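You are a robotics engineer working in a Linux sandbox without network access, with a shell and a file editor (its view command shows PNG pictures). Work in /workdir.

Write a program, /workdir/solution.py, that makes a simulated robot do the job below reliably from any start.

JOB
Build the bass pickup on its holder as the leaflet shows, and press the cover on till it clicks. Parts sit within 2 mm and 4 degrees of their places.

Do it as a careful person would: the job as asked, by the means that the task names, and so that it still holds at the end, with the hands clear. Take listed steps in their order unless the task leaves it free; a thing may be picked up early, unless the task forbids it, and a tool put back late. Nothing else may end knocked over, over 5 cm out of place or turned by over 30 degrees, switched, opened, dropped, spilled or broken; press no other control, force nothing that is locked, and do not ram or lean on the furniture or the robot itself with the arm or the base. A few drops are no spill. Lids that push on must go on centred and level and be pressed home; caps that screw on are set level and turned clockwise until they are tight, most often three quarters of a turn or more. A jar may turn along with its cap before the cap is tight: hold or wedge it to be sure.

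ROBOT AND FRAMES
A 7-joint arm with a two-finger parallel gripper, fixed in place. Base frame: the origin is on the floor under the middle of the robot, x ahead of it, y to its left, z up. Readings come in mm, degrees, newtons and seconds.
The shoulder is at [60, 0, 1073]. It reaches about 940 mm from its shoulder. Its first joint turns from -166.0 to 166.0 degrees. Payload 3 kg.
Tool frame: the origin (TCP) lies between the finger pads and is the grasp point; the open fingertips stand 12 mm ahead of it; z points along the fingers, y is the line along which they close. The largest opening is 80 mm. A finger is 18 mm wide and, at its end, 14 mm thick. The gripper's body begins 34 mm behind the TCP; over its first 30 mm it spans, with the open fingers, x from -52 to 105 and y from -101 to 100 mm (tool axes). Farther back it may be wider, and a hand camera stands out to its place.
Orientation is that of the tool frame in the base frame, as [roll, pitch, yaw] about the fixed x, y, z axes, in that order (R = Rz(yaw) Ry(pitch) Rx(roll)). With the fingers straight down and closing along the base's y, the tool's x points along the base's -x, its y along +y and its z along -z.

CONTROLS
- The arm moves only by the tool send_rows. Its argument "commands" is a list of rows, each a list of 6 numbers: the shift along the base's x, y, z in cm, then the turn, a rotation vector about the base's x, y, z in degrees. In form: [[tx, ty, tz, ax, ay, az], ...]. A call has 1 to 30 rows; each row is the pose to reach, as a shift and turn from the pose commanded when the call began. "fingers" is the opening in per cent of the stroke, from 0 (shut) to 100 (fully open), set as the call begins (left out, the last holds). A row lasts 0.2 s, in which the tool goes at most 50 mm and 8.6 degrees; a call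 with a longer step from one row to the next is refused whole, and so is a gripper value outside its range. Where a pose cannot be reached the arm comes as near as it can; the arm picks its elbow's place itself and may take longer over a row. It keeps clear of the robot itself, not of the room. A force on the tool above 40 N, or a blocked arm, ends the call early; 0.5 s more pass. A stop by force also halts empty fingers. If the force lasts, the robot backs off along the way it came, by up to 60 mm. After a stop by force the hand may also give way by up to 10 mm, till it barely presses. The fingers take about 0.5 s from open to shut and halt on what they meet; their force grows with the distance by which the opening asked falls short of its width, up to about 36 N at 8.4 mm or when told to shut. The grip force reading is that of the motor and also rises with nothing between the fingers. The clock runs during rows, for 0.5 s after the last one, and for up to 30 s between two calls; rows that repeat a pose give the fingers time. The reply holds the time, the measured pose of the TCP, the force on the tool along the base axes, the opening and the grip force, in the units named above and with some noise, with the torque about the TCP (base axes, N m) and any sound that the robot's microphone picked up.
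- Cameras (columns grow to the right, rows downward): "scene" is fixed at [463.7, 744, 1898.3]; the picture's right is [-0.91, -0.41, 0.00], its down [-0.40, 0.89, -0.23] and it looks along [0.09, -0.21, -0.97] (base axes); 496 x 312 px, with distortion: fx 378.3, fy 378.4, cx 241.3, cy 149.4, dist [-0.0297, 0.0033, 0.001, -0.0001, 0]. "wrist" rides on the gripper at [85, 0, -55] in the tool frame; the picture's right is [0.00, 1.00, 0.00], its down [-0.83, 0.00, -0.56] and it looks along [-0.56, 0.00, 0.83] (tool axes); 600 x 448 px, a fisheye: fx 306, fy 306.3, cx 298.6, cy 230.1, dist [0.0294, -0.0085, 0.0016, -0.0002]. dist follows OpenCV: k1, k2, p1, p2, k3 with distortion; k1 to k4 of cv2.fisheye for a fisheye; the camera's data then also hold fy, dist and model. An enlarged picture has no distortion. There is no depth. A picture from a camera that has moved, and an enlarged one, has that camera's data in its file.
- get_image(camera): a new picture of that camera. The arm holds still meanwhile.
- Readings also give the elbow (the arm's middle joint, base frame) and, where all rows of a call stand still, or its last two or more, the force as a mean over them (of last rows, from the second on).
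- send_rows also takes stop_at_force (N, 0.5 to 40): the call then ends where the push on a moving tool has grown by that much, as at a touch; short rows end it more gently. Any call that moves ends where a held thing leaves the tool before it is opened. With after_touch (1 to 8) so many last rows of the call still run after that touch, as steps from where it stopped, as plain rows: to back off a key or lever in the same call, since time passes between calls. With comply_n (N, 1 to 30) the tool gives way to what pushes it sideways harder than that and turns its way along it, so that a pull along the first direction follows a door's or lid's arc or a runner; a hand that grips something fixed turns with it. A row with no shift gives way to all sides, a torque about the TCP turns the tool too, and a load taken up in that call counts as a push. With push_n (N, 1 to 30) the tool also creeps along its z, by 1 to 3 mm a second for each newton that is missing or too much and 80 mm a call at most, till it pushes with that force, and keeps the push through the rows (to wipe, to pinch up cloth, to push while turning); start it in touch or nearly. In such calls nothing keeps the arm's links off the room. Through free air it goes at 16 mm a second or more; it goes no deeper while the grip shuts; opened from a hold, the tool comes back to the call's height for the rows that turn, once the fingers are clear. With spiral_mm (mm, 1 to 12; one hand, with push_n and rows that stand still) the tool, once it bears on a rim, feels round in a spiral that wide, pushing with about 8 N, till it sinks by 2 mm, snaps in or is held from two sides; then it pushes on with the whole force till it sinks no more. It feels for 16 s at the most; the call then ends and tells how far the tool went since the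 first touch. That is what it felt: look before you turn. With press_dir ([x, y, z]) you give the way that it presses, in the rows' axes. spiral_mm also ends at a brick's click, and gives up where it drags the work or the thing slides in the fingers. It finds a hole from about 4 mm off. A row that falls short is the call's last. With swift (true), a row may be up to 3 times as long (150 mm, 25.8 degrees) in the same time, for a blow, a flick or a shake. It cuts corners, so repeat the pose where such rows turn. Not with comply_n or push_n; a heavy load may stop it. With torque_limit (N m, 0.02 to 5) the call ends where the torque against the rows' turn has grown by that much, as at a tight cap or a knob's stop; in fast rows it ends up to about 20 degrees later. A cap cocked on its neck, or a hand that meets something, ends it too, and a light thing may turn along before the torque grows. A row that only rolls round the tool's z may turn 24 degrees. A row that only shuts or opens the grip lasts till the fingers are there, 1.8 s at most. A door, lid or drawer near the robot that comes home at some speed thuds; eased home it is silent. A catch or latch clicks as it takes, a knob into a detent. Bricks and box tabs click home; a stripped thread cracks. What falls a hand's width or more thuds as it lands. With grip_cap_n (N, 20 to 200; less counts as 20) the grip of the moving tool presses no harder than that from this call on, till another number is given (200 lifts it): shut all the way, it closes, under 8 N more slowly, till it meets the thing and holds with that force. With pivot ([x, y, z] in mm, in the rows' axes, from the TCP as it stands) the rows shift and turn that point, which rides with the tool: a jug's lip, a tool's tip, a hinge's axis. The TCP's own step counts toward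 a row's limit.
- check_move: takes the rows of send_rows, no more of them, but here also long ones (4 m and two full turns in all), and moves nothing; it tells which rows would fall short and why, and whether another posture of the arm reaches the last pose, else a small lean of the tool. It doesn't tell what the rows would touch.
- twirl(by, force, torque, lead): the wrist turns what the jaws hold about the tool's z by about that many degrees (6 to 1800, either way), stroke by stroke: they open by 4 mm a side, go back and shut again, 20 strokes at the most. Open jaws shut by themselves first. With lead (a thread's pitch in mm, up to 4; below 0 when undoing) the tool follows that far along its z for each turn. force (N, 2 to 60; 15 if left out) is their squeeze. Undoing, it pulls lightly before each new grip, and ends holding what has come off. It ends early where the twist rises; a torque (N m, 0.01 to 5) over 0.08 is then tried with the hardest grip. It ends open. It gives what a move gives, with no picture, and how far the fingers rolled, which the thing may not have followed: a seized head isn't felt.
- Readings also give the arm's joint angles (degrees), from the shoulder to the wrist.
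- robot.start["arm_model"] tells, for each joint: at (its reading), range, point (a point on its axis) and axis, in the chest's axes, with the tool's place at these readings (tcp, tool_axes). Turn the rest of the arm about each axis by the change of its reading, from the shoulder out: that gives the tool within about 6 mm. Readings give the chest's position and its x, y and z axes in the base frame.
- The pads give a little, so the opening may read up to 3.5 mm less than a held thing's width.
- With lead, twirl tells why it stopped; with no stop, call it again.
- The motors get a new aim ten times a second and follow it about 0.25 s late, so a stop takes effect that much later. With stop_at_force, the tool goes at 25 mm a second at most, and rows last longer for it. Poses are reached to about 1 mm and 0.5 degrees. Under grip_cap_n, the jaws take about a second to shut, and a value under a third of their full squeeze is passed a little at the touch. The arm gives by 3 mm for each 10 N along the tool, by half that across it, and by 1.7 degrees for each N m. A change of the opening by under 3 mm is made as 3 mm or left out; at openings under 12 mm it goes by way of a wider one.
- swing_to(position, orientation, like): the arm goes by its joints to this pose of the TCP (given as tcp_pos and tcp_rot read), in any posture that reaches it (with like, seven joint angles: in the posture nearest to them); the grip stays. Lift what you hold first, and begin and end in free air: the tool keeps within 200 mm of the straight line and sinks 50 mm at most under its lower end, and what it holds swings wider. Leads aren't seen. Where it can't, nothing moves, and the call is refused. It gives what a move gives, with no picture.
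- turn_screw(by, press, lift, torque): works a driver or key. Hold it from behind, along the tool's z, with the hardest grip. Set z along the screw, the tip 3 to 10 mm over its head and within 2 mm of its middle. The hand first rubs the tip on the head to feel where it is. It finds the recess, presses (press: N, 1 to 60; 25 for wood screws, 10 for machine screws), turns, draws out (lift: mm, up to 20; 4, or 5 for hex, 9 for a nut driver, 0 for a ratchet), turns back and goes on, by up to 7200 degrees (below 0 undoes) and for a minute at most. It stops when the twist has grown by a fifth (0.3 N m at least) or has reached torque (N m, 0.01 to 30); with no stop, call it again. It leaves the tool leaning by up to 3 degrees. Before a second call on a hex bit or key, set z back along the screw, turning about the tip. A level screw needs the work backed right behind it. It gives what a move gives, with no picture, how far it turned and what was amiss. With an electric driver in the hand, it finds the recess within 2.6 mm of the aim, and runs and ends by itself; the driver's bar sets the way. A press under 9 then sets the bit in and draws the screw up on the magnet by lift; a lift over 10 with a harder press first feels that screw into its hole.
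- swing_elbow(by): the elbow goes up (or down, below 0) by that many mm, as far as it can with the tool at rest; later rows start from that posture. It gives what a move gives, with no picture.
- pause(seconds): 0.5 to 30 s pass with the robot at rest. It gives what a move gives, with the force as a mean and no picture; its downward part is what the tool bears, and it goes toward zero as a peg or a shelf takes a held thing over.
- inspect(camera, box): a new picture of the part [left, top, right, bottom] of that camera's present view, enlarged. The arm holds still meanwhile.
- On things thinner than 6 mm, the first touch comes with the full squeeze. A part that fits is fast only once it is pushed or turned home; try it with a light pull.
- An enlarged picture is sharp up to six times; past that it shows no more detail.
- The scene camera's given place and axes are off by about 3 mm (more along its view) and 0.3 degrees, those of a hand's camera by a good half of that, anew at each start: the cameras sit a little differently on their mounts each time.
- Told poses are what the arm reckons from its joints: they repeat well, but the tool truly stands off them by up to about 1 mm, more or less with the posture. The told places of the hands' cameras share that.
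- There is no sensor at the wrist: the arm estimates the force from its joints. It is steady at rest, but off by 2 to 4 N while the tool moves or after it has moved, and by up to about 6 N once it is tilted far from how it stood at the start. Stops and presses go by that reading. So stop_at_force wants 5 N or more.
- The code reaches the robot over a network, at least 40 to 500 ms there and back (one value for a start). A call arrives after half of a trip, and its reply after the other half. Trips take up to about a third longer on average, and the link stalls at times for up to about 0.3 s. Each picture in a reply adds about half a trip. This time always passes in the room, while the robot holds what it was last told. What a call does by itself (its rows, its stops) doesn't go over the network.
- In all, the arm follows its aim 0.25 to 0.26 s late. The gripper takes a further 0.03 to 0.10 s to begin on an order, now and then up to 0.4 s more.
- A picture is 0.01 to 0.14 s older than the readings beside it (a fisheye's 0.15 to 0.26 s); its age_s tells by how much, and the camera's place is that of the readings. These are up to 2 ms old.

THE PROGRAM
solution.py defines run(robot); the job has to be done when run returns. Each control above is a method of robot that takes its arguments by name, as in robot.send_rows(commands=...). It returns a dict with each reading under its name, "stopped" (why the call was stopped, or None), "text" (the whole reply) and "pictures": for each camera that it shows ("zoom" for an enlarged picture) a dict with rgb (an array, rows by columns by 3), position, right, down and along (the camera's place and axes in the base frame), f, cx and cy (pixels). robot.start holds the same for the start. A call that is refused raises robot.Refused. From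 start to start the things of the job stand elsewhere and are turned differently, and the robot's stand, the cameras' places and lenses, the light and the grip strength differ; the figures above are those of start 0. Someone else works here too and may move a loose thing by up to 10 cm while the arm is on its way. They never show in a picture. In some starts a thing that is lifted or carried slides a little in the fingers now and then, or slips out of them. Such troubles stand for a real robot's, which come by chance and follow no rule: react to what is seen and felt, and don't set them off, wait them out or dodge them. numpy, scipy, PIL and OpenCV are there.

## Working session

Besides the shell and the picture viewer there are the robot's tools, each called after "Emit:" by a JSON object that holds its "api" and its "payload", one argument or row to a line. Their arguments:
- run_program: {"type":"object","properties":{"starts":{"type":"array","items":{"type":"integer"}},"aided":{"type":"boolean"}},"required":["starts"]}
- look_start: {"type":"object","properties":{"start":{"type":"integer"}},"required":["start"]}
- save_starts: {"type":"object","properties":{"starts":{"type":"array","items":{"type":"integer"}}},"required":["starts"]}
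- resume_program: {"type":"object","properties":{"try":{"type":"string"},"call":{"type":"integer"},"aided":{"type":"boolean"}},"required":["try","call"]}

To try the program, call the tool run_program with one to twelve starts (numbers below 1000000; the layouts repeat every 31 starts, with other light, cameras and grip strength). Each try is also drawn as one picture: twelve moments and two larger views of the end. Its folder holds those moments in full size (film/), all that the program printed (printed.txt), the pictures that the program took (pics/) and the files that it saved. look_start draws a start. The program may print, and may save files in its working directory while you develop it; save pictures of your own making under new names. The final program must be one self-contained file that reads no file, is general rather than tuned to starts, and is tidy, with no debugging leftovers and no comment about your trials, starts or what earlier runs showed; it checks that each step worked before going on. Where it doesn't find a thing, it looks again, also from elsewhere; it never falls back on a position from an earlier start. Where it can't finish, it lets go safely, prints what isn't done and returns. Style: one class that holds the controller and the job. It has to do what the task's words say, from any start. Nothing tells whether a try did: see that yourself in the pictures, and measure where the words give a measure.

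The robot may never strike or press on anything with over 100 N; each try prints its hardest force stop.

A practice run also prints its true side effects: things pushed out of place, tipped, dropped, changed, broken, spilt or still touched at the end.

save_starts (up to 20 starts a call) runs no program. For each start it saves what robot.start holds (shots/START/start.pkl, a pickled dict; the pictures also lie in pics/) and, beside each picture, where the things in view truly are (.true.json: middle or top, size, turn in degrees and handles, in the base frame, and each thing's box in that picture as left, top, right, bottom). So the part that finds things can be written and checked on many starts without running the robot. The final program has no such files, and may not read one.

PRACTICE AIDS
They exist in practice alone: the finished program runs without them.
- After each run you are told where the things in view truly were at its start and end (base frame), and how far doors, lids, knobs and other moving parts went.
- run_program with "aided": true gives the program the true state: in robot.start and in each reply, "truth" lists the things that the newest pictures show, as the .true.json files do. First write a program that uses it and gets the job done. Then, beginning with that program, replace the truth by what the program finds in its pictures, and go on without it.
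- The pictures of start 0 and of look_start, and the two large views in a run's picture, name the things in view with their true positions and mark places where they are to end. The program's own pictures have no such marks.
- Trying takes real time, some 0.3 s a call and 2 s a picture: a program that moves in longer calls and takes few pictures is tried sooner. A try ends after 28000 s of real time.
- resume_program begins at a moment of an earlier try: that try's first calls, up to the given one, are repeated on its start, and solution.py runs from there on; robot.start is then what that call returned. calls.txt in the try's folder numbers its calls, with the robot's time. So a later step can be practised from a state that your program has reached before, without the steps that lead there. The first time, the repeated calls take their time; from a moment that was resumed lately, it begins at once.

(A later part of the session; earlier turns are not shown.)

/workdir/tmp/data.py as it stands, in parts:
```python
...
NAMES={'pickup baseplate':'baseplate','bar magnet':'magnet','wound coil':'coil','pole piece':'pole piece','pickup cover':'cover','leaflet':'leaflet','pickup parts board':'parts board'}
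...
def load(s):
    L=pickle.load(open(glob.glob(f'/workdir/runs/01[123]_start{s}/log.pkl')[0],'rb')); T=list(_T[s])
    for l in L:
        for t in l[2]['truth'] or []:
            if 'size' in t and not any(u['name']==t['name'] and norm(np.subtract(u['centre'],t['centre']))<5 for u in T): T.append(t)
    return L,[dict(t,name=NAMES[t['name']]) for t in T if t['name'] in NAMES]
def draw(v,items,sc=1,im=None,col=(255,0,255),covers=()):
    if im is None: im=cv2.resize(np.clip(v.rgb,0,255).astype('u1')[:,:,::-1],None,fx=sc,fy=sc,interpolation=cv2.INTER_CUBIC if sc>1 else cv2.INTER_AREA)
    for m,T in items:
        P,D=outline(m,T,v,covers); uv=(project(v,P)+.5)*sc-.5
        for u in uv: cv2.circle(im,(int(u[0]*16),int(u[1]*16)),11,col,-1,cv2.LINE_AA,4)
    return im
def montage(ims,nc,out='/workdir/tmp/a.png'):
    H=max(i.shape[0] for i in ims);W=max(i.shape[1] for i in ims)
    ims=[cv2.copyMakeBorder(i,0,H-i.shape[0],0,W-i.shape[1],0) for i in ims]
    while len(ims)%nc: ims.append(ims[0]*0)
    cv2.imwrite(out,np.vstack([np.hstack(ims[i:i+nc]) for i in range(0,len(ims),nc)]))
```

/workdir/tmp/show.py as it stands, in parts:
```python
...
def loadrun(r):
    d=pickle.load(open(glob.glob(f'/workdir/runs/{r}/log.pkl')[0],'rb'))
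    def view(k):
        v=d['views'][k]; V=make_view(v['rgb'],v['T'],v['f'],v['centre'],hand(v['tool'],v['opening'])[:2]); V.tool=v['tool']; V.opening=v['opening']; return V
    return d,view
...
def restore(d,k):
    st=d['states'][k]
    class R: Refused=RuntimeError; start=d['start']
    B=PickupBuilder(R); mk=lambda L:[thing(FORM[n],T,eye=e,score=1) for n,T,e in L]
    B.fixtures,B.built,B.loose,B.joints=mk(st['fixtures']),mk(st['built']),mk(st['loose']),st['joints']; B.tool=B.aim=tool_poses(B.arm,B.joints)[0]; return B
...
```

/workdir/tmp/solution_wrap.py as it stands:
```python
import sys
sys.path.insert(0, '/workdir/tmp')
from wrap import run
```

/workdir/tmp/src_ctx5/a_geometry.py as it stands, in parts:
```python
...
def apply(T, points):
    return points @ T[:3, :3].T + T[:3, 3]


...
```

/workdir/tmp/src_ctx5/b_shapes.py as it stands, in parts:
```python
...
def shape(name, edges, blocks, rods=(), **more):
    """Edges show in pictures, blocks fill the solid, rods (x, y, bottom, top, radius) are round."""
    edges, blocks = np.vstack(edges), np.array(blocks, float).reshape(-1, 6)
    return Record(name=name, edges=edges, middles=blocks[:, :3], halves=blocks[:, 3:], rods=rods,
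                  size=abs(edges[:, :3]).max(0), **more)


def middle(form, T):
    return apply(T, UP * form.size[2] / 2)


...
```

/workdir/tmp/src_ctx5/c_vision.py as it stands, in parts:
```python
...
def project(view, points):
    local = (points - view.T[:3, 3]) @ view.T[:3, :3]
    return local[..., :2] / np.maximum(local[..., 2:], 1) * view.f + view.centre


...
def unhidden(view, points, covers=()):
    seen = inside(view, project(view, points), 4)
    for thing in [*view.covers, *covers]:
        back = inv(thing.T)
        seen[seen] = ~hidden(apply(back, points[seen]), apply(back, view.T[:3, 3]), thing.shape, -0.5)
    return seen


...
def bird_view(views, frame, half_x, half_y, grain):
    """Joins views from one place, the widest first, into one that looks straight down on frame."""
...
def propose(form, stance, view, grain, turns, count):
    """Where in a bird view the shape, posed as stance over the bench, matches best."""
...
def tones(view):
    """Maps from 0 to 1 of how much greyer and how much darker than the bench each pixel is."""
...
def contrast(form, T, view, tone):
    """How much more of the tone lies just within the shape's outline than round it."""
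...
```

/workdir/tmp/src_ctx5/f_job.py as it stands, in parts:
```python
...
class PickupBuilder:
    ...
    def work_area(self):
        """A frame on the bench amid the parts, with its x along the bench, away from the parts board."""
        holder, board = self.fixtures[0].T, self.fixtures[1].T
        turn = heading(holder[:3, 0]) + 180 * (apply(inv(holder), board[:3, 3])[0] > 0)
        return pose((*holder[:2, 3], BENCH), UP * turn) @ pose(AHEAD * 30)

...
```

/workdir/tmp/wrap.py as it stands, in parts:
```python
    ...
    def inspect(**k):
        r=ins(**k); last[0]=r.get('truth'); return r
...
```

View /workdir/tmp/a.png

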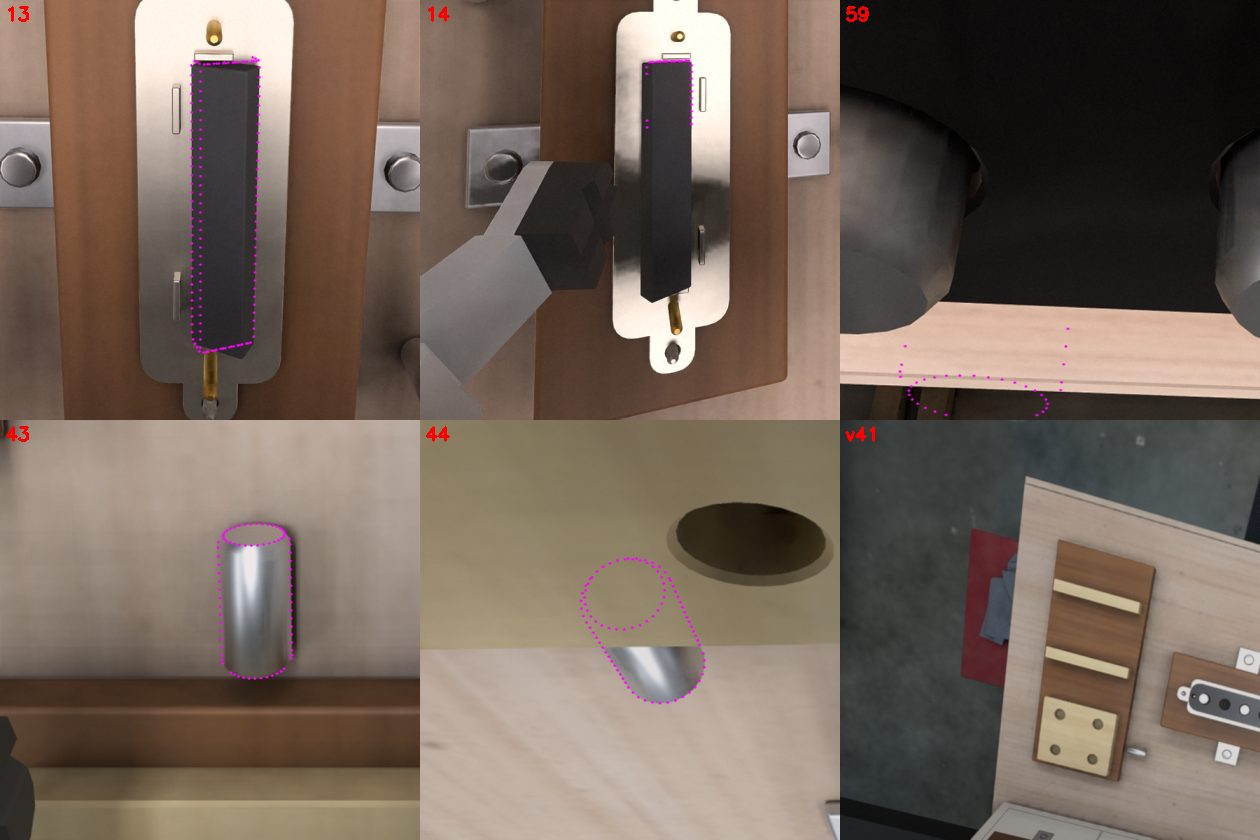

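```bash
cd /workdir/tmp; cat > st1.py <<'E'
import re,glob,collections,numpy as np
R=collections.defaultdict(list)
for f in glob.glob('../runs/0[12][0-9]_*/log.txt'):
    if int(f.split('/')[2][:3])<17: continue
    for l in open(f):
        m=re.search(r'fit#(\d+) (\w+) (\w+) v\[(.*?)\] ([\d.]+) .* E \[(.*)\]',l)
        if m:
            e=np.linalg.norm([float(x) for x in m[6].split()])
            R[m[2],m[3],m[4].count(',')+1,e<3].append(float(m[5]))
for k in sorted(R):
    v=np.array(R[k]); print(k,len(v),np.percentile(v,[0,5,25,50,100]).round(2) if len(v)>12 else np.sort(v))
E
python st1.py; sed -n '36,41p' ../runs/020_start99/log.txt >/dev/null; grep -n -B1 -A3 -E '^ *(1[0-9][0-9]|9[0-9])\b' ../runs/020_start99/calls.txt | head -5; head -3 ../runs/020_start99/calls.txt
```

```text
('_fit', 'base', 1, np.True_) 31 [0.4  0.48 0.57 0.61 0.76]
('_fit', 'base', 2, np.True_) 34 [0.39 0.44 0.51 0.55 0.65]
('_fit', 'coil', 1, np.False_) 11 [0.12 0.2  0.36 0.36 0.36 0.37 0.38 0.39 0.39 0.41 0.42]
('_fit', 'coil', 1, np.True_) 67 [0.44 0.52 0.58 0.63 0.81]
('_fit', 'coil', 2, np.False_) 64 [0.11 0.12 0.35 0.37 0.44]
('_fit', 'coil', 2, np.True_) 67 [0.39 0.47 0.54 0.58 0.75]
('held', 'base', 1, np.True_) 30 [0.43 0.45 0.48 0.5  0.58]
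('held', 'coil', 1, np.True_) 33 [0.42 0.43 0.49 0.55 0.65]
('held', 'cove', 1, np.True_) 103 [0.36 0.39 0.45 0.46 0.63]
('held', 'magn', 1, np.True_) 37 [0.58 0.64 0.7  0.78 0.91]
('held', 'pole', 1, np.True_) 123 [0.25 0.63 0.76 0.83 0.94]
('rest', 'base', 1, np.True_) 34 [0.38 0.44 0.52 0.55 0.62]
('rest', 'base', 2, np.True_) 16 [0.38 0.38 0.45 0.48 0.58]
('rest', 'coil', 1, np.True_) 38 [0.48 0.5  0.54 0.58 0.7 ]
('rest', 'coil', 2, np.True_) 16 [0.36 0.38 0.42 0.48 0.6 ]
('rest', 'cove', 1, np.False_) 2 [0.17 0.9 ]
('rest', 'cove', 1, np.True_) 44 [0.37 0.44 0.54 0.56 0.78]
('rest', 'cove', 2, np.True_) 20 [0.35 0.39 0.44 0.46 0.52]
('rest', 'magn', 1, np.False_) 5 [0.32 0.36 0.54 0.75 0.75]
('rest', 'magn', 1, np.True_) 35 [0.51 0.62 0.72 0.76 0.9 ]
('rest', 'magn', 2, np.False_) 1 [0.55]
('rest', 'magn', 2, np.True_) 19 [0.5  0.5  0.54 0.59 0.78]
('rest', 'pole', 1, np.False_) 42 [0.13 0.2  0.37 0.47 0.78]
('rest', 'pole', 1, np.True_) 132 [0.26 0.68 0.76 0.79 0.93]
('rest', 'pole', 2, np.False_) 4 [0.2  0.32 0.41 0.47]
('rest', 'pole', 2, np.True_) 69 [0.48 0.53 0.59 0.64 0.82]
89-89 144.4 s send_rows
90:90 150.2 s swing_to
91:91 151.2 s pause
92:92 151.3 s inspect
93:93 152.5 s pause
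1 1.0 s send_rows
2 2.4 s send_rows
3 7.3 s swing_to
```

```bash
cd /workdir/tmp; grep -H -E 'slipped' ../runs/01[5-9]*/log.txt ../runs/02*/log.txt | cut -c1-150; grep -n -B6 -A22 'slipped' ../runs/020_start120/log.txt | cut -c1-210; grep -n -B5 -A8 'not where' ../runs/020_start105/log.txt | cut -c1-210
```

```text
../runs/020_start120/log.txt:264 !! Trying again: the part slipped out of the fingers.
94-248 plan st15 coil ('[666.5 458.6 913.5 h-117.9 t170.0]', 'w', 25, 'p', -10, 1.9, 35)
95-254   feel left -0.1 F [2.6 1.3 1.1]
96-256  fit#24 rest coil v[31, 32] 0.46 [665.9 458.7 900.4 h-118.0 t1.3] d [ 0.9 -0.6  1.  -1.2 -0.5 -0.1] E [0.3 0.2 0.1]
97-258   feel left 0.4 F [2.5 0.7 2.2]
98-261 TOOK coil w 24.2
99-261   stop [585.1 466.4 960.1] F [-1.2  1.4  0.7] w 0.0 ing left the tool
100:264 !! Trying again: the part slipped out of the fingers.
101-269   swing [421.4 454.4 1268.9 h75.2 t160.0] [ 135  -31  -68  102  -27   70 -185] off [-1.  0.] room [50. 50.]
102-274 survey v33 cove[769.1 598.4 900.1 h144.9 t0.1]0.54 pole[399.5 380.8 900.0 h0.0 t0.0]0.58 pole[395.5 592.7 904.7 h24.3 t90.0]0.23 pole[381.4 555.5 909.0 h0.0 t0.0]0.14 pole[304.7 358.8 906.0 h0.0 t0.0]0.
103-274 -- advance 2
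104-274 plan st17 coil ('[637.3 471.4 915.1 h103.6 t160.0]', 'w', 25, 'p', 20, 1.8, 35)
105-285   swing [664.5 477.9 955.1 h103.6 t160.0] [ 35  44   0  73  22  58 100] off [ 0. -1.] room [31. 30.]
106-286  fit#25 rest coil v[37] 0.70 [636.0 470.6 900.3 h103.6 t0.1] d [-1.8  1.4  0.3 -0.1 -0.   0. ] E [-0.4  0.1  0.1]
107-286 plan st18 coil ('[636.4 469.2 915.4 h103.6 t159.9]', 'w', 25, 'p', 20, 0.7, 35)
108-293   feel left -0.4 F [-0.7  0.4  1.6]
109-294  fit#26 rest coil v[37, 38] 0.60 [636.0 470.6 900.2 h103.6 t0.0] d [ 0.1  0.  -0.2 -0.   0.  -0. ] E [-0.4  0.1 -0.1]
110-296   feel left -0.5 F [-1.   0.6  1.7]
111-300 TOOK coil w 24.2
112-302   swing [516.2 484.4 973.3 h-179.8 t160.0] [43 35  0 80 13 80 38] off [-1.  1.] room [50. 50.]
113-303  fit#27 held coil v[39] 0.61 [514.7 484.6 958.9 h-179.7 t0.2] d [ 0.1  0.1  0.  -0.  -0.1  0.2] E [ 0.3  0.3 -0.4]
114-303  fit#28 _fit base v[39] 0.66 [514.7 512.6 921.5 h0.1 t0.2] d [-0.1 -0.2 -0.1 -0.  -0.  -0.2] E [ 0.3 -0.6 -0.4]
115-308  fit#29 held coil v[40] 0.63 [514.7 512.4 942.2 h-179.7 t0.3] d [ 0.  -0.   0.1 -0.  -0.1  0. ] E [ 0.3  0.6 -0.1]
116-308  fit#30 _fit base v[39, 40] 0.60 [514.8 512.6 921.5 h0.2 t0.2] d [-0. -0. -0. -0. -0.  0.] E [ 0.2 -0.6 -0.4]
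117-315   lined [-0.17, -0.13, -0.22, -0.4, -0.17, 0.11] calls 4
118-317   feel left 2.3 F [-0.4  0.4  4. ]
119-323  fit#31 rest coil v[41] 0.68 [514.7 512.6 930.6 h-179.8 t0.0] d [ 0.  -0.   1.1 -0.2 -0.   0.1] E [0.3 0.4 0.4]
120-323 SITS coil True
121-323 -- advance 3
122-323 plan st19 pole piece ('[400.3 382.2 925.5 h-119.8 t152.0]', 'w', 9.5, 'p', 28, 0.8, 19.5)
22-71 SITS baseplate True
23-71 -- advance 1
24-71 plan st3 magnet ('[554.1 598.3 929.6 h76.1 t137.0]', 'w', 12.5, 'p', 43, 2.5, 22.5)
25-76   swing [581.3 591.6 969.6 h76.1 t137.0] [ 49  37   0  91  57  22 105] off [ 0. -0.] room [50. 50.]
26-77  fit#7 rest magn v[12] 0.32 [534.4 566.3 914.1 h90.1 t90.0] d [-8.6 11.5  0.1 89.6 10.6 10.9] E [-8.2  9.9  3.1]
27:77 !! Trying again: the magnet is not where it was.
28-83   swing [511.3 502.9 1266.2 h105.1 t160.0] [ 88  31 -68  68  48  93 104] off [-1.  4.] room [50. 50.]
29-88 survey v13 cove[678.1 556.8 900.0 h127.7 t0.0]0.59 pole[509.5 641.5 900.0 h0.0 t0.0]0.62 pole[414.7 448.3 900.0 h0.0 t0.0]0.60 pole[642.6 478.9 900.0 h-0.0 t0.0]0.58 pole[342.9 437.1 900.0 h0.0 t0.0]0.57 
30-88 -- advance 1
31-88 plan st5 magnet ('[545.2 570.2 937.6 h75.7 t137.0]', 'w', 12.5, 'p', 43, 1.6, 22.5)
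32-95   swing [572.3 563.3 977.6 h75.7 t137.0] [ 48  32   0  98  60  21 101] off [-1.  1.] room [50. 50.]
33-96  fit#8 rest magn v[17] 0.54 [548.0 572.1 900.9 h79.1 t17.6] d [  0.7  -2.3 -21.1 -17.6  -0.7   3.4] E [-0.2  1.9 -7.3]
34-96 plan st6 magnet None
35-96 !! drag magnet [  10.8 -119.5    0. ] p 20
```

```bash
cd /workdir/tmp; sed -n '35,60p' ../runs/020_start105/log.txt | cut -c1-170; python show.py 020_start105 3 0.7 7 8 v2;python - <<'E'
from show import *
d,view=loadrun('020_start105')
for k in (0,3,12,17): print([(t['centre'],t.get('turn'),t['size']) for t in d['views'][k]['truth'] if t['name']=='bar magnet'])
E
```

```text
96 !! drag magnet [  10.8 -119.5    0. ] p 20
112   swing [634.2 517.9 1018.9 h134.4 t147.8] [ 56  34 -21  87  47  43  61] off [-2.  2.] room [50. 50.]
116   swing [610.7 477.0 1026.4 h-107.0 t170.3] [ 87  49 -65  84  47  66 -55] off [-2.  4.] room [50. 50.]
118   swing [578.9 585.5 945.5 h-41.9 t159.8] [  87   83  -87   56   64   82 -107] off [-0.  5.] room [33. 34.]
121   feel left 2.8 F [-0.3  1.3  6.8]
127   feel left 2.5 F [-1.2  1.9  4.1]
135   swing [511.3 502.9 1266.2 h105.1 t160.0] [ 91  37 -78  68  56  97 102] off [-1.  3.] room [50. 50.]
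140 survey v18 cove[678.3 556.9 900.0 h127.7 t0.1]0.58 pole[509.8 641.8 900.0 h-0.0 t0.0]0.60 pole[415.1 448.0 900.0 h0.0 t0.0]0.60 pole[642.8 479.1 900.0 h-0.0 t0.0]0.59
140 -- advance 1
140 plan st8 magnet ('[555.2 455.5 914.2 h86.8 t170.0]', 'w', 12.5, 'p', 10, 1.4, 22.5)
146   swing [583.2 454.0 954.2 h86.8 t170.0] [ 90  53 -68  94  63  68 100] off [-2.  4.] room [50. 50.]
147  fit#9 rest magn v[22] 0.83 [554.8 455.2 899.2 h87.0 t0.7] d [-1.   0.4 -0.8 -0.6  0.5  0.2] E [-0.8  0.2 -0.8]
147 plan st9 magnet ('[554.6 454.7 913.4 h87.1 t170.4]', 'w', 12.5, 'p', 10, 1.5, 22.5)
153   feel left -0.7 F [ 0.6 -0.8  1.5]
154  fit#10 rest magn v[22, 23] 0.78 [554.9 455.5 899.8 h86.9 t0.0] d [ 0.3 -0.1  0.6  0.6 -0.5 -0.1] E [-0.5  0.1 -0.2]
156   feel left 0.1 F [ 0.5 -0.4  1.2]
160 TOOK magnet w 11.5
162   swing [509.1 530.1 975.3 h134.3 t172.2] [ 87  45 -54  85  45  73  71] off [ 2. -3.] room [50. 50.]
164   swing [466.2 589.8 961.7 h-179.9 t170.2] [ 80  47 -40  73  36  78  37] off [ 2. -3.] room [50. 50.]
165  fit#11 held magn v[24] 0.79 [465.8 589.7 947.2 h-179.9 t0.1] d [-0.   0.  -0.2  0.   0.1 -0.1] E [0.2 0.3 0.2]
165  fit#12 _fit base v[24] 0.57 [465.4 561.5 921.0 h-179.8 t0.1] d [ 0.4  0.3 -0.1 -0.  -0.   0.1] E [-0.3  0.5 -0.9]
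169  fit#13 held magn v[25] 0.69 [465.6 562.1 931.5 h-179.9 t0.2] d [-0.   0.  -0.1  0.   0.1 -0. ] E [-0.6 -0.1 -0.5]
169  fit#14 _fit base v[24, 25] 0.47 [464.6 561.7 921.4 h179.8 t0.1] d [ 0.8 -0.2  0.4 -0.  -0.1 -0.4] E [ 0.5  0.3 -0.5]
172   lined [-0.19, -0.08, 0.24, -0.2, -0.1, 0.26] calls 1
174   feel left 1.2 F [-0.5  0.2  2.5]
179  fit#15 rest magn v[26] 0.81 [464.6 562.0 923.6 h179.7 t0.0] d [-0.  -0.3  0.2  0.1 -0.1 -0.1] E [-0.6  0.  -0.4]
[([549.0, 572.0, 911.0], None, [64.0, 12.0, 6.0])]
[([549.0, 572.0, 911.0], None, [64.0, 12.0, 6.0])]
[([549.0, 572.0, 911.0], None, [64.0, 12.0, 6.0])]
[([549.0, 572.0, 911.0], None, [64.0, 12.0, 6.0])]
```

View /workdir/tmp/a.png

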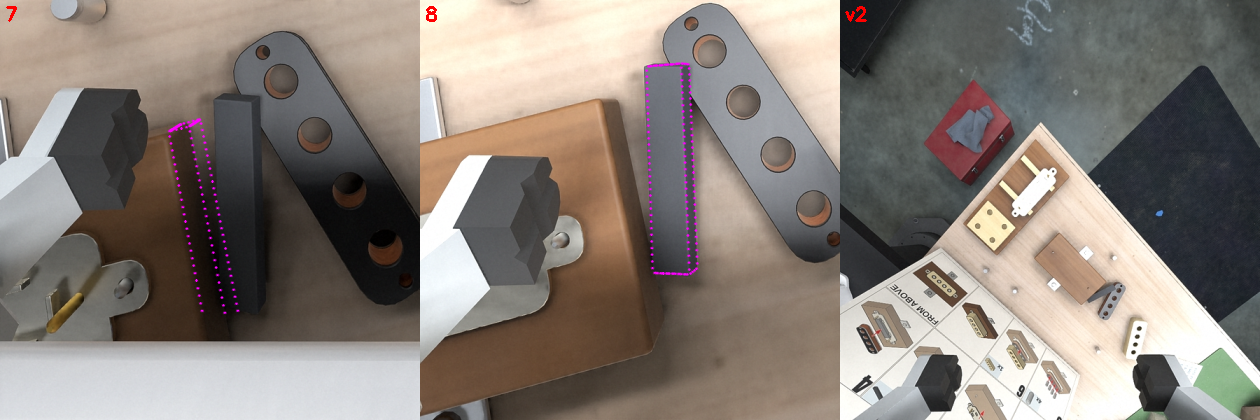

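```bash
cd /workdir; awk '$2>88 && $2<110' runs/020_start99/calls.txt | tr '\n' ';'; cat > solution.py <<'E'
import numpy as np, cv2
def run(robot):
    ims=[]
    def snap():
        robot.pause(seconds=0.5)
        ims.append(cv2.resize(robot.inspect(camera='wrist',box=[220,60,380,220])['pictures']['zoom']['rgb'][:,:,::-1],(420,420)))
    def go(rows,**k):
        r=robot.send_rows(commands=rows,**k); print(r['tcp_pos'],r['force'],r['grip_width'],r['stopped']); snap()
    snap()
    go([[0,0,-0.15*k,0,0,0] for k in range(1,6)],stop_at_force=8)
    go([[0]*6]*2,fingers=18.5/0.8)
    go([[0,0,0.8*k,0,0,0] for k in range(1,4)])
    cv2.imwrite('/workdir/tmp/a.png',np.vstack([np.hstack(ims[:2]),np.hstack(ims[2:])]))
E
```

```text
66 88.3 s send_rows;67 89.3 s send_rows;68 90.4 s pause;69 90.5 s inspect;70 93.0 s send_rows;71 94.6 s send_rows;72 96.2 s send_rows;73 97.8 s send_rows;74 99.4 s send_rows;75 101.0 s send_rows;76 102.6 s send_rows;77 104.2 s send_rows;78 105.4 s send_rows;79 106.6 s send_rows;80 108.1 s send_rows;81 109.2 s pause;82 109.2 s inspect;
```

Emit:
{"api": "resume_program", "payload": {
  "try": "020_start99",
  "call": 76
}}

```text
start 99: the program ran to its end; ended at 111 s after 11 calls; force stops 0; side effects: none; picture: runs/022_start99/film.png
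truly, at the start (base frame, mm): pickup baseplate middle [280.0, 672.0, 925.0], turned -83.0 degrees; bar magnet middle [507.0, 542.0, 903.0], turned 144.0 degrees; wound coil middle [618.0, 542.0, 907.0], turned 142.0 degrees; pole piece middle [374.0, 706.0, 909.0], turned -65.0 degrees; pole piece middle [412.0, 687.0, 905.0], turned 1.0 degrees; pole piece middle [261.0, 520.0, 909.0], turned -137.0 degrees; pole piece middle [361.0, 555.0, 909.0], turned -153.0 degrees; pickup cover middle [600.0, 690.0, 912.0], turned 138.0 degrees; leaflet middle [405.0, 358.0, 1033.0], turned 180.0 degrees
truly, at the end (base frame, mm): pickup baseplate middle [415.0, 612.0, 930.0], turned -180.0 degrees; bar magnet middle [416.0, 612.0, 927.0], turned -180.0 degrees; wound coil middle [618.0, 542.0, 907.0], turned 142.0 degrees; pole piece middle [374.0, 706.0, 909.0], turned -65.0 degrees; pole piece middle [412.0, 687.0, 905.0], turned 1.0 degrees; pole piece middle [261.0, 520.0, 909.0], turned -137.0 degrees; pole piece middle [361.0, 555.0, 909.0], turned -153.0 degrees; pickup cover middle [600.0, 690.0, 912.0], turned 138.0 degrees; pickup parts board middle [266.0, 635.0, 908.0], turned -173.0 degrees; leaflet middle [405.0, 358.0, 1033.0], turned 180.0 degrees; blue bar clamp handle middle [409.0, 759.0, 747.0], turned to -0.0 degrees (shut 0.0, open 360.0); blue bar clamp pad middle [505.0, 759.0, 747.0], slid to -0.0 (shut 0.0, open 25.0); blue bar clamp jaw middle [465.0, 759.0, 734.0], slid to 0.0 (shut 0.0, open 420.0); blue bar clamp middle [590.0, 759.0, 734.0], turned 180.0 degrees; grey bar clamp handle middle [389.0, 769.0, 608.0], turned to 0.0 degrees (shut 0.0, open 360.0); fret spacing card middle [799.0, 601.0, 902.0], turned 118.0 degrees
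truly, parts that move: blue bar clamp handle turns from 0 (shut) to 360 (open) degrees: -0 at the start, -0 to -0 on the way, -0 at the end; blue bar clamp jaw slides from 0 (shut) to 420 (open) mm: 0 at the start, 0 to 0 on the way, 0 at the end; blue bar clamp pad slides from 0 (shut) to 25 (open) mm: -0 at the start, -0 to -0 on the way, -0 at the end; grey bar clamp handle turns from 0 (shut) to 360 (open) degrees: 0 at the start, 0 to 0 on the way, 0 at the end; grey bar clamp jaw slides from 0 (shut) to 420 (open) mm: 0 at the start, 0 to 0 on the way, 0 at the end; grey bar clamp pad slides from 0 (shut) to 25 (open) mm: 0 at the start, 0 to 0 on the way, 0 at the end; outer handscrew handle turns from 0 (shut) to 360 (open) degrees: -0 at the start, -0 to -0 on the way, -0 at the end
[415.7, 611.1, 938.2] [0.6, -1.5, 3.5] 11.4 None
[415.7, 611.1, 938.1] [0.3, -0.6, 3.2] 18.6 None
[416.4, 611.6, 960.9] [0.4, -0.1, -0.2] 18.2 None
```

View /workdir/tmp/a.png

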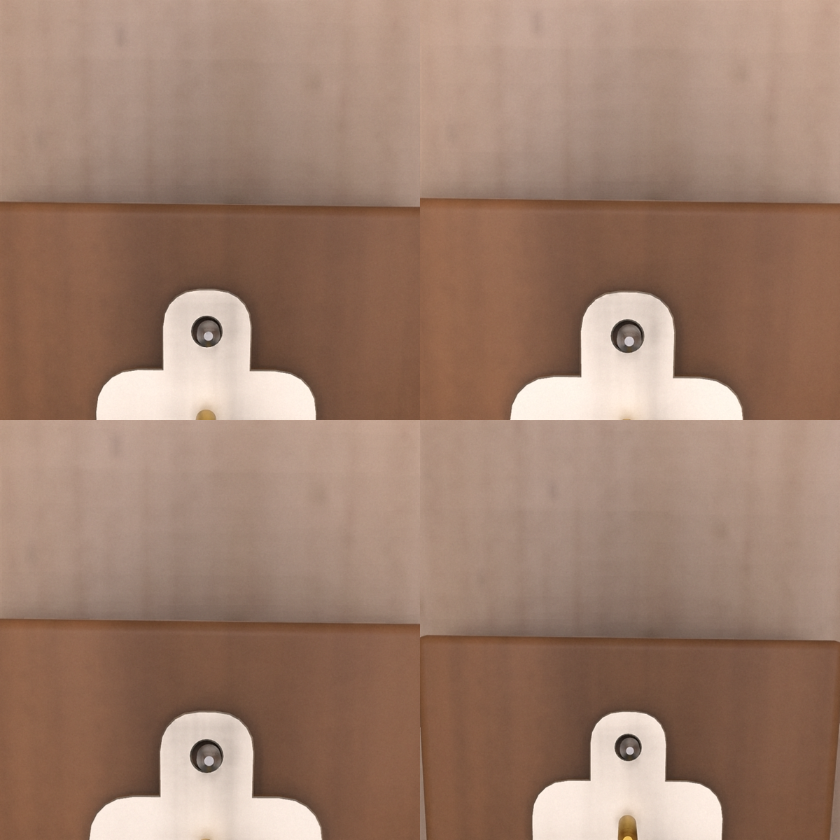

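```bash
cd /workdir; cat > solution.py <<'E'
import numpy as np, cv2
def run(robot):
    ims=[]; print(robot.start['tcp_pos'],robot.start['force'],robot.start['grip_width'])
    def snap():
        robot.pause(seconds=0.5)
        ims.append(cv2.resize(robot.inspect(camera='wrist',box=[210,200,390,380])['pictures']['zoom']['rgb'][:,:,::-1],(420,420)))
    def go(rows,**k):
        r=robot.send_rows(commands=rows,**k); print(r['tcp_pos'],r['force'],r['grip_width'],r['stopped']); snap()
    snap()
    go([[0]*6]*2,fingers=18.5/0.8)
    go([[0,0,0.8*k,0,0,0] for k in range(1,4)])
    cv2.imwrite('/workdir/tmp/a.png',np.hstack(ims))
E
```

```text
(no output)
```

Emit:
{"api": "resume_program", "payload": {
  "try": "020_start99",
  "call": 77
}}

```text
start 99: the program ran to its end; ended at 110 s after 8 calls; force stops 0; side effects: none; picture: runs/023_start99/film.png
truly, at the start (base frame, mm): pickup baseplate middle [280.0, 672.0, 925.0], turned -83.0 degrees; bar magnet middle [507.0, 542.0, 903.0], turned 144.0 degrees; wound coil middle [618.0, 542.0, 907.0], turned 142.0 degrees; pole piece middle [374.0, 706.0, 909.0], turned -65.0 degrees; pole piece middle [412.0, 687.0, 905.0], turned 1.0 degrees; pole piece middle [261.0, 520.0, 909.0], turned -137.0 degrees; pole piece middle [361.0, 555.0, 909.0], turned -153.0 degrees; pickup cover middle [600.0, 690.0, 912.0], turned 138.0 degrees; leaflet middle [405.0, 358.0, 1033.0], turned 180.0 degrees
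truly, at the end (base frame, mm): pickup baseplate middle [415.0, 612.0, 930.0], turned -180.0 degrees; bar magnet middle [416.0, 609.0, 929.0], turned -180.0 degrees; wound coil middle [618.0, 542.0, 907.0], turned 142.0 degrees; pole piece middle [374.0, 706.0, 909.0], turned -65.0 degrees; pole piece middle [412.0, 687.0, 905.0], turned 1.0 degrees; pole piece middle [261.0, 520.0, 909.0], turned -137.0 degrees; pole piece middle [361.0, 555.0, 909.0], turned -153.0 degrees; pickup cover middle [600.0, 690.0, 912.0], turned 138.0 degrees; pickup parts board middle [266.0, 635.0, 908.0], turned -173.0 degrees; leaflet middle [405.0, 358.0, 1033.0], turned 180.0 degrees; blue bar clamp handle middle [409.0, 759.0, 747.0], turned to -0.0 degrees (shut 0.0, open 360.0); blue bar clamp pad middle [505.0, 759.0, 747.0], slid to -0.0 (shut 0.0, open 25.0); blue bar clamp jaw middle [465.0, 759.0, 734.0], slid to 0.0 (shut 0.0, open 420.0); blue bar clamp middle [590.0, 759.0, 734.0], turned 180.0 degrees; grey bar clamp handle middle [389.0, 769.0, 608.0], turned to 0.0 degrees (shut 0.0, open 360.0); fret spacing card middle [799.0, 601.0, 902.0], turned 118.0 degrees
truly, parts that move: blue bar clamp handle turns from 0 (shut) to 360 (open) degrees: -0 at the start, -0 to -0 on the way, -0 at the end; blue bar clamp pad slides from 0 (shut) to 25 (open) mm: -0 at the start, -0 to -0 on the way, -0 at the end; blue bar clamp jaw slides from 0 (shut) to 420 (open) mm: 0 at the start, 0 to 0 on the way, 0 at the end; grey bar clamp handle turns from 0 (shut) to 360 (open) degrees: 0 at the start, 0 to 0 on the way, 0 at the end; grey bar clamp pad slides from 0 (shut) to 25 (open) mm: 0 at the start, 0 to 0 on the way, 0 at the end
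[415.6, 611.2, 938.0] [0.8, -0.8, 1.8] 11.4
[415.5, 611.2, 937.9] [0.6, -0.7, 2.2] 18.6 None
[415.9, 611.4, 961.3] [0.6, 0.1, -0.7] 18.2 None
```

View /workdir/tmp/a.png

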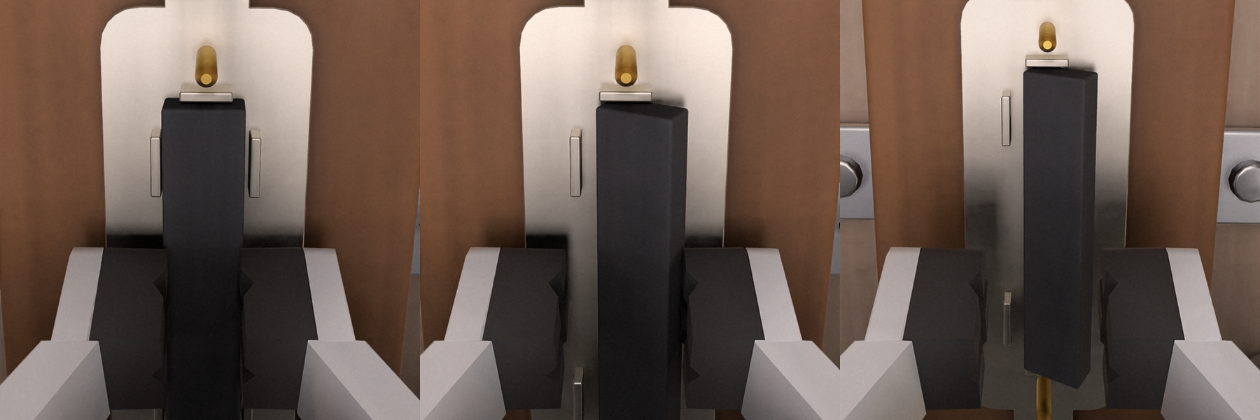

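```bash
cd /workdir/tmp; cp solution_wrap.py ../solution.py; cat > st2.py <<'E'
import re,glob,numpy as np
rows=[]
for f in sorted(glob.glob('../runs/0[12][0-9]_*/log.txt')):
    if int(f.split('/')[2][:3])<18: continue
    last=None
    for l in list(open(f))+['swing']:
        if 'swing' in l:
            if last and min(last[3:])<25: rows.append(last)
            m=re.search(r'swing \[.*?\] \[(.*?)\] off \[(.*?)\] room \[(.*?)\]',l)
            last=m and [f.split('/')[2][9:],int(m[1].split()[2]),float(m[2].split()[1]),*map(float,m[3].split()),50]
        m=re.search(r'sent.*room (-?\d+)',l)
        if m and last: last[5]=min(last[5],int(m[1]))
seen=set()
for r in rows:
    s=' '.join(f'{x:g}' if not isinstance(x,str) else x+':' for x in r)
    if s not in seen: print(s,end=' | '); seen.add(s)
E
python st2.py
```

```text
11: -78 5 27 25 17 | 68: 0 -1 26 24 18 | 68: -87 4 13 11 9 | 73: -87 5 22 26 15 | 81: 0 0 24 24 9 | 81: 0 2 38 36 6 | 89: -78 5 19 16 50 | 89: -78 5 19 16 9 | 104: -87 4 18 20 10 | 104: -78 4 50 50 20 | 105: 0 0 50 50 18 | 105: -78 4 25 19 50 | 105: -78 4 25 19 16 | 106: -20 -1 31 30 24 | 106: -87 4 20 16 50 | 106: -87 4 20 16 10 | 106: -78 4 12 8 50 | 106: -78 4 12 7 4 | 106: -87 4 10 6 50 | 106: -87 4 10 6 3 | 106: -87 0 5 4 6 | 113: 20 -0 18 18 50 | 120: -78 5 32 29 24 | 120: -78 7 26 19 50 | 120: -78 7 26 19 9 | 120: -78 4 38 36 18 | 121: -68 5 50 50 21 | 121: -40 -2 50 50 5 | 121: -58 4 24 24 50 | 99: -20 1 26 28 12 | 99: -20 3 50 50 20 | 
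```

```bash
cd /workdir/tmp; cat > sv.py <<'E'
from show import *
import re
from multiprocessing import Pool
def surveys(run):
    d,view=loadrun(run); ks=[int(m) for m in re.findall(r'survey v(\d+)',open(f'../runs/{run}/log.txt').read())]
    sts=[i for i,s in enumerate(d['states']) if s['what']=='survey']
    for k,i in zip(ks,sts):
        B=restore(d,i); V=[view(k+j) for j in range(4)]
        for v in V: v.covers+=B.fixtures[2:]
        tr={}
        for j in range(4):
            for t in d['views'][k+j]['truth'] or []:
                if t['name'] in NAMES and 'centre' in t: tr[NAMES[t['name']],tuple(t['centre'])]=1
        yield k,B,V,list(tr)
def one(run):
    out=[]
    for n,(k,B,V,tr) in enumerate(surveys(run)):
        if n>5: break
        bird=bird_view(V,B.work_area(),330,180,0.5); grey,dark=tones(bird); tone=grey*(1-dark)
        parts=B.built+[p for p in B.loose if p.shape is not POLE]
        for other in parts:
            cv2.fillConvexPoly(tone, cv2.convexHull(np.int32(project(bird, apply(other.T, other.shape.edges[:, :3])))), 0)
        poles=[np.array(c) for nme,c in tr if nme=='pole piece' and c[2]<930]
        C=[]
        for si,(stance,grain,step,tries) in enumerate(KINDS[POLE.name].searches):
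            for T,s in propose(POLE,stance,bird,grain,range(0,180,step),tries):
                c=contrast(POLE,T,bird,tone); m=middle(POLE,T)
                if s*(c+.2)>0.08 and unhidden(bird,m[None])[0]:
                    T2,f=fit(POLE,T,[bird],(2,1.2,.8),(3,3,.5,.3,.3,8))
                    near=min(poles,key=lambda p:norm(p[:2]-m[:2]),default=np.zeros(3)); dist=norm(near[:2]-m[:2])
                    out.append((run,k,si,s,c,f,dist,near[2],*m,contrast(POLE,T2,bird,tone)))
    return out
if __name__=='__main__':
    runs=[os.path.basename(r) for r in sorted(glob.glob('../runs/019*')+glob.glob('../runs/020*')) if os.path.exists(r+'/log.pkl')]
    pickle.dump(sum(Pool(2).map(one,runs),[]),open('poles.pkl','wb'))
E
time python sv.py; python - <<'E'
import pickle,numpy as np
R=pickle.load(open('/workdir/tmp/poles.pkl','rb')); A=np.array([r[2:] for r in R]); np.set_printoptions(precision=2,suppress=True,linewidth=200)
si,s,c,f,d,z=A[:,:6].T
for name,m in (('stand true',(si==0)&(d<6)&(z>907)),('lying true',(si==1)&(d<5)&(z<907)),('false st',(si==0)&(d>14)),('false ly',(si==1)&(d>14))):
    print(name,m.sum(),*[np.percentile(x[m],[0,10,50,90,99,100]) for x in (s,c,f)])
m=(si==1)&(d<5)&(z<907); print(A[m][:,1:5].T)
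E
```

```text
stand true 114 [0.22 0.45 0.5  0.55 0.57 0.59] [-0.01  0.32  0.99  1.    1.    1.  ] [0.17 0.29 0.48 0.56 0.66 0.69]
lying true 51 [0.26 0.28 0.35 0.43 0.47 0.49] [0.13 0.31 0.49 0.58 0.63 0.65] [0.14 0.19 0.29 0.42 0.62 0.64]
false st 1248 [0.19 0.22 0.41 0.57 0.59 0.6 ] [-0.04  0.    0.16  0.61  0.64  1.  ] [0.1  0.17 0.23 0.38 0.47 0.54]
false ly 1073 [0.24 0.26 0.29 0.38 0.41 0.42] [-0.    0.11  0.48  0.75  0.76  0.95] [0.1  0.2  0.3  0.48 0.52 0.63]
[[0.44 0.35 0.42 0.35 0.38 0.35 0.38 0.33 0.43 0.35 0.26 0.45 0.35 0.28 0.34 0.3  0.36 0.33 0.35 0.31 0.27 0.36 0.35 0.4  0.35 0.31 0.26 0.31 0.29 0.44 0.34 0.34 0.45 0.35 0.27 0.27 0.36 0.32 0.32
  0.43 0.36 0.43 0.38 0.42 0.34 0.42 0.37 0.42 0.36 0.49 0.32]
 [0.57 0.65 0.58 0.53 0.47 0.46 0.48 0.41 0.59 0.43 0.39 0.61 0.48 0.4  0.49 0.48 0.54 0.46 0.57 0.56 0.4  0.5  0.49 0.56 0.49 0.45 0.31 0.55 0.48 0.52 0.2  0.32 0.48 0.13 0.16 0.34 0.43 0.23 0.31
  0.55 0.56 0.55 0.55 0.51 0.59 0.53 0.57 0.6  0.53 0.56 0.48]
 [0.31 0.31 0.29 0.26 0.4  0.38 0.42 0.3  0.64 0.22 0.2  0.4  0.15 0.19 0.19 0.14 0.23 0.21 0.42 0.36 0.22 0.25 0.3  0.31 0.32 0.27 0.29 0.27 0.21 0.58 0.18 0.41 0.59 0.24 0.21 0.17 0.5  0.23 0.41
  0.32 0.29 0.35 0.3  0.42 0.24 0.34 0.29 0.34 0.23 0.44 0.29]
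 [3.56 2.61 3.74 3.4  2.12 4.03 2.35 4.57 0.87 3.45 4.25 1.12 3.22 4.38 4.42 2.49 3.84 2.47 1.27 3.72 4.01 4.21 2.34 3.72 1.28 4.8  4.56 1.59 4.21 0.98 4.22 4.92 1.39 4.09 4.12 4.57 1.11 3.94 4.16
  2.87 2.29 2.69 2.53 3.12 2.53 2.69 2.53 1.75 3.5  3.12 3.84]]
real	0m37.692s
user	1m6.081s
sys	0m5.237s
```

```bash
cd /workdir/tmp; cat > sv2.py <<'E'
from sv import *
R=pickle.load(open('poles.pkl','rb')); ims=[]
for run,kk in (('020_start99',72),('020_start113',50),('020_start120',33),('019_start89',3)):
    for k,B,V,tr in surveys(run):
        if k!=kk: continue
        bird=bird_view(V,B.work_area(),330,180,0.5); im=draw(bird,[],.6)
        for r in R:
            if r[0]==run and r[1]==k and r[3]*(r[4]+.2)>.13:
                u=project(bird,np.array(r[8:11]))*.6; cv2.circle(im,tuple(map(int,u)),9,(0,255,0) if r[6]<8 else (0,0,255) if r[2] else (255,0,0),1)
        ims.append(im)
montage(ims,2)
E
python sv2.py
```

```text
(no output)
```

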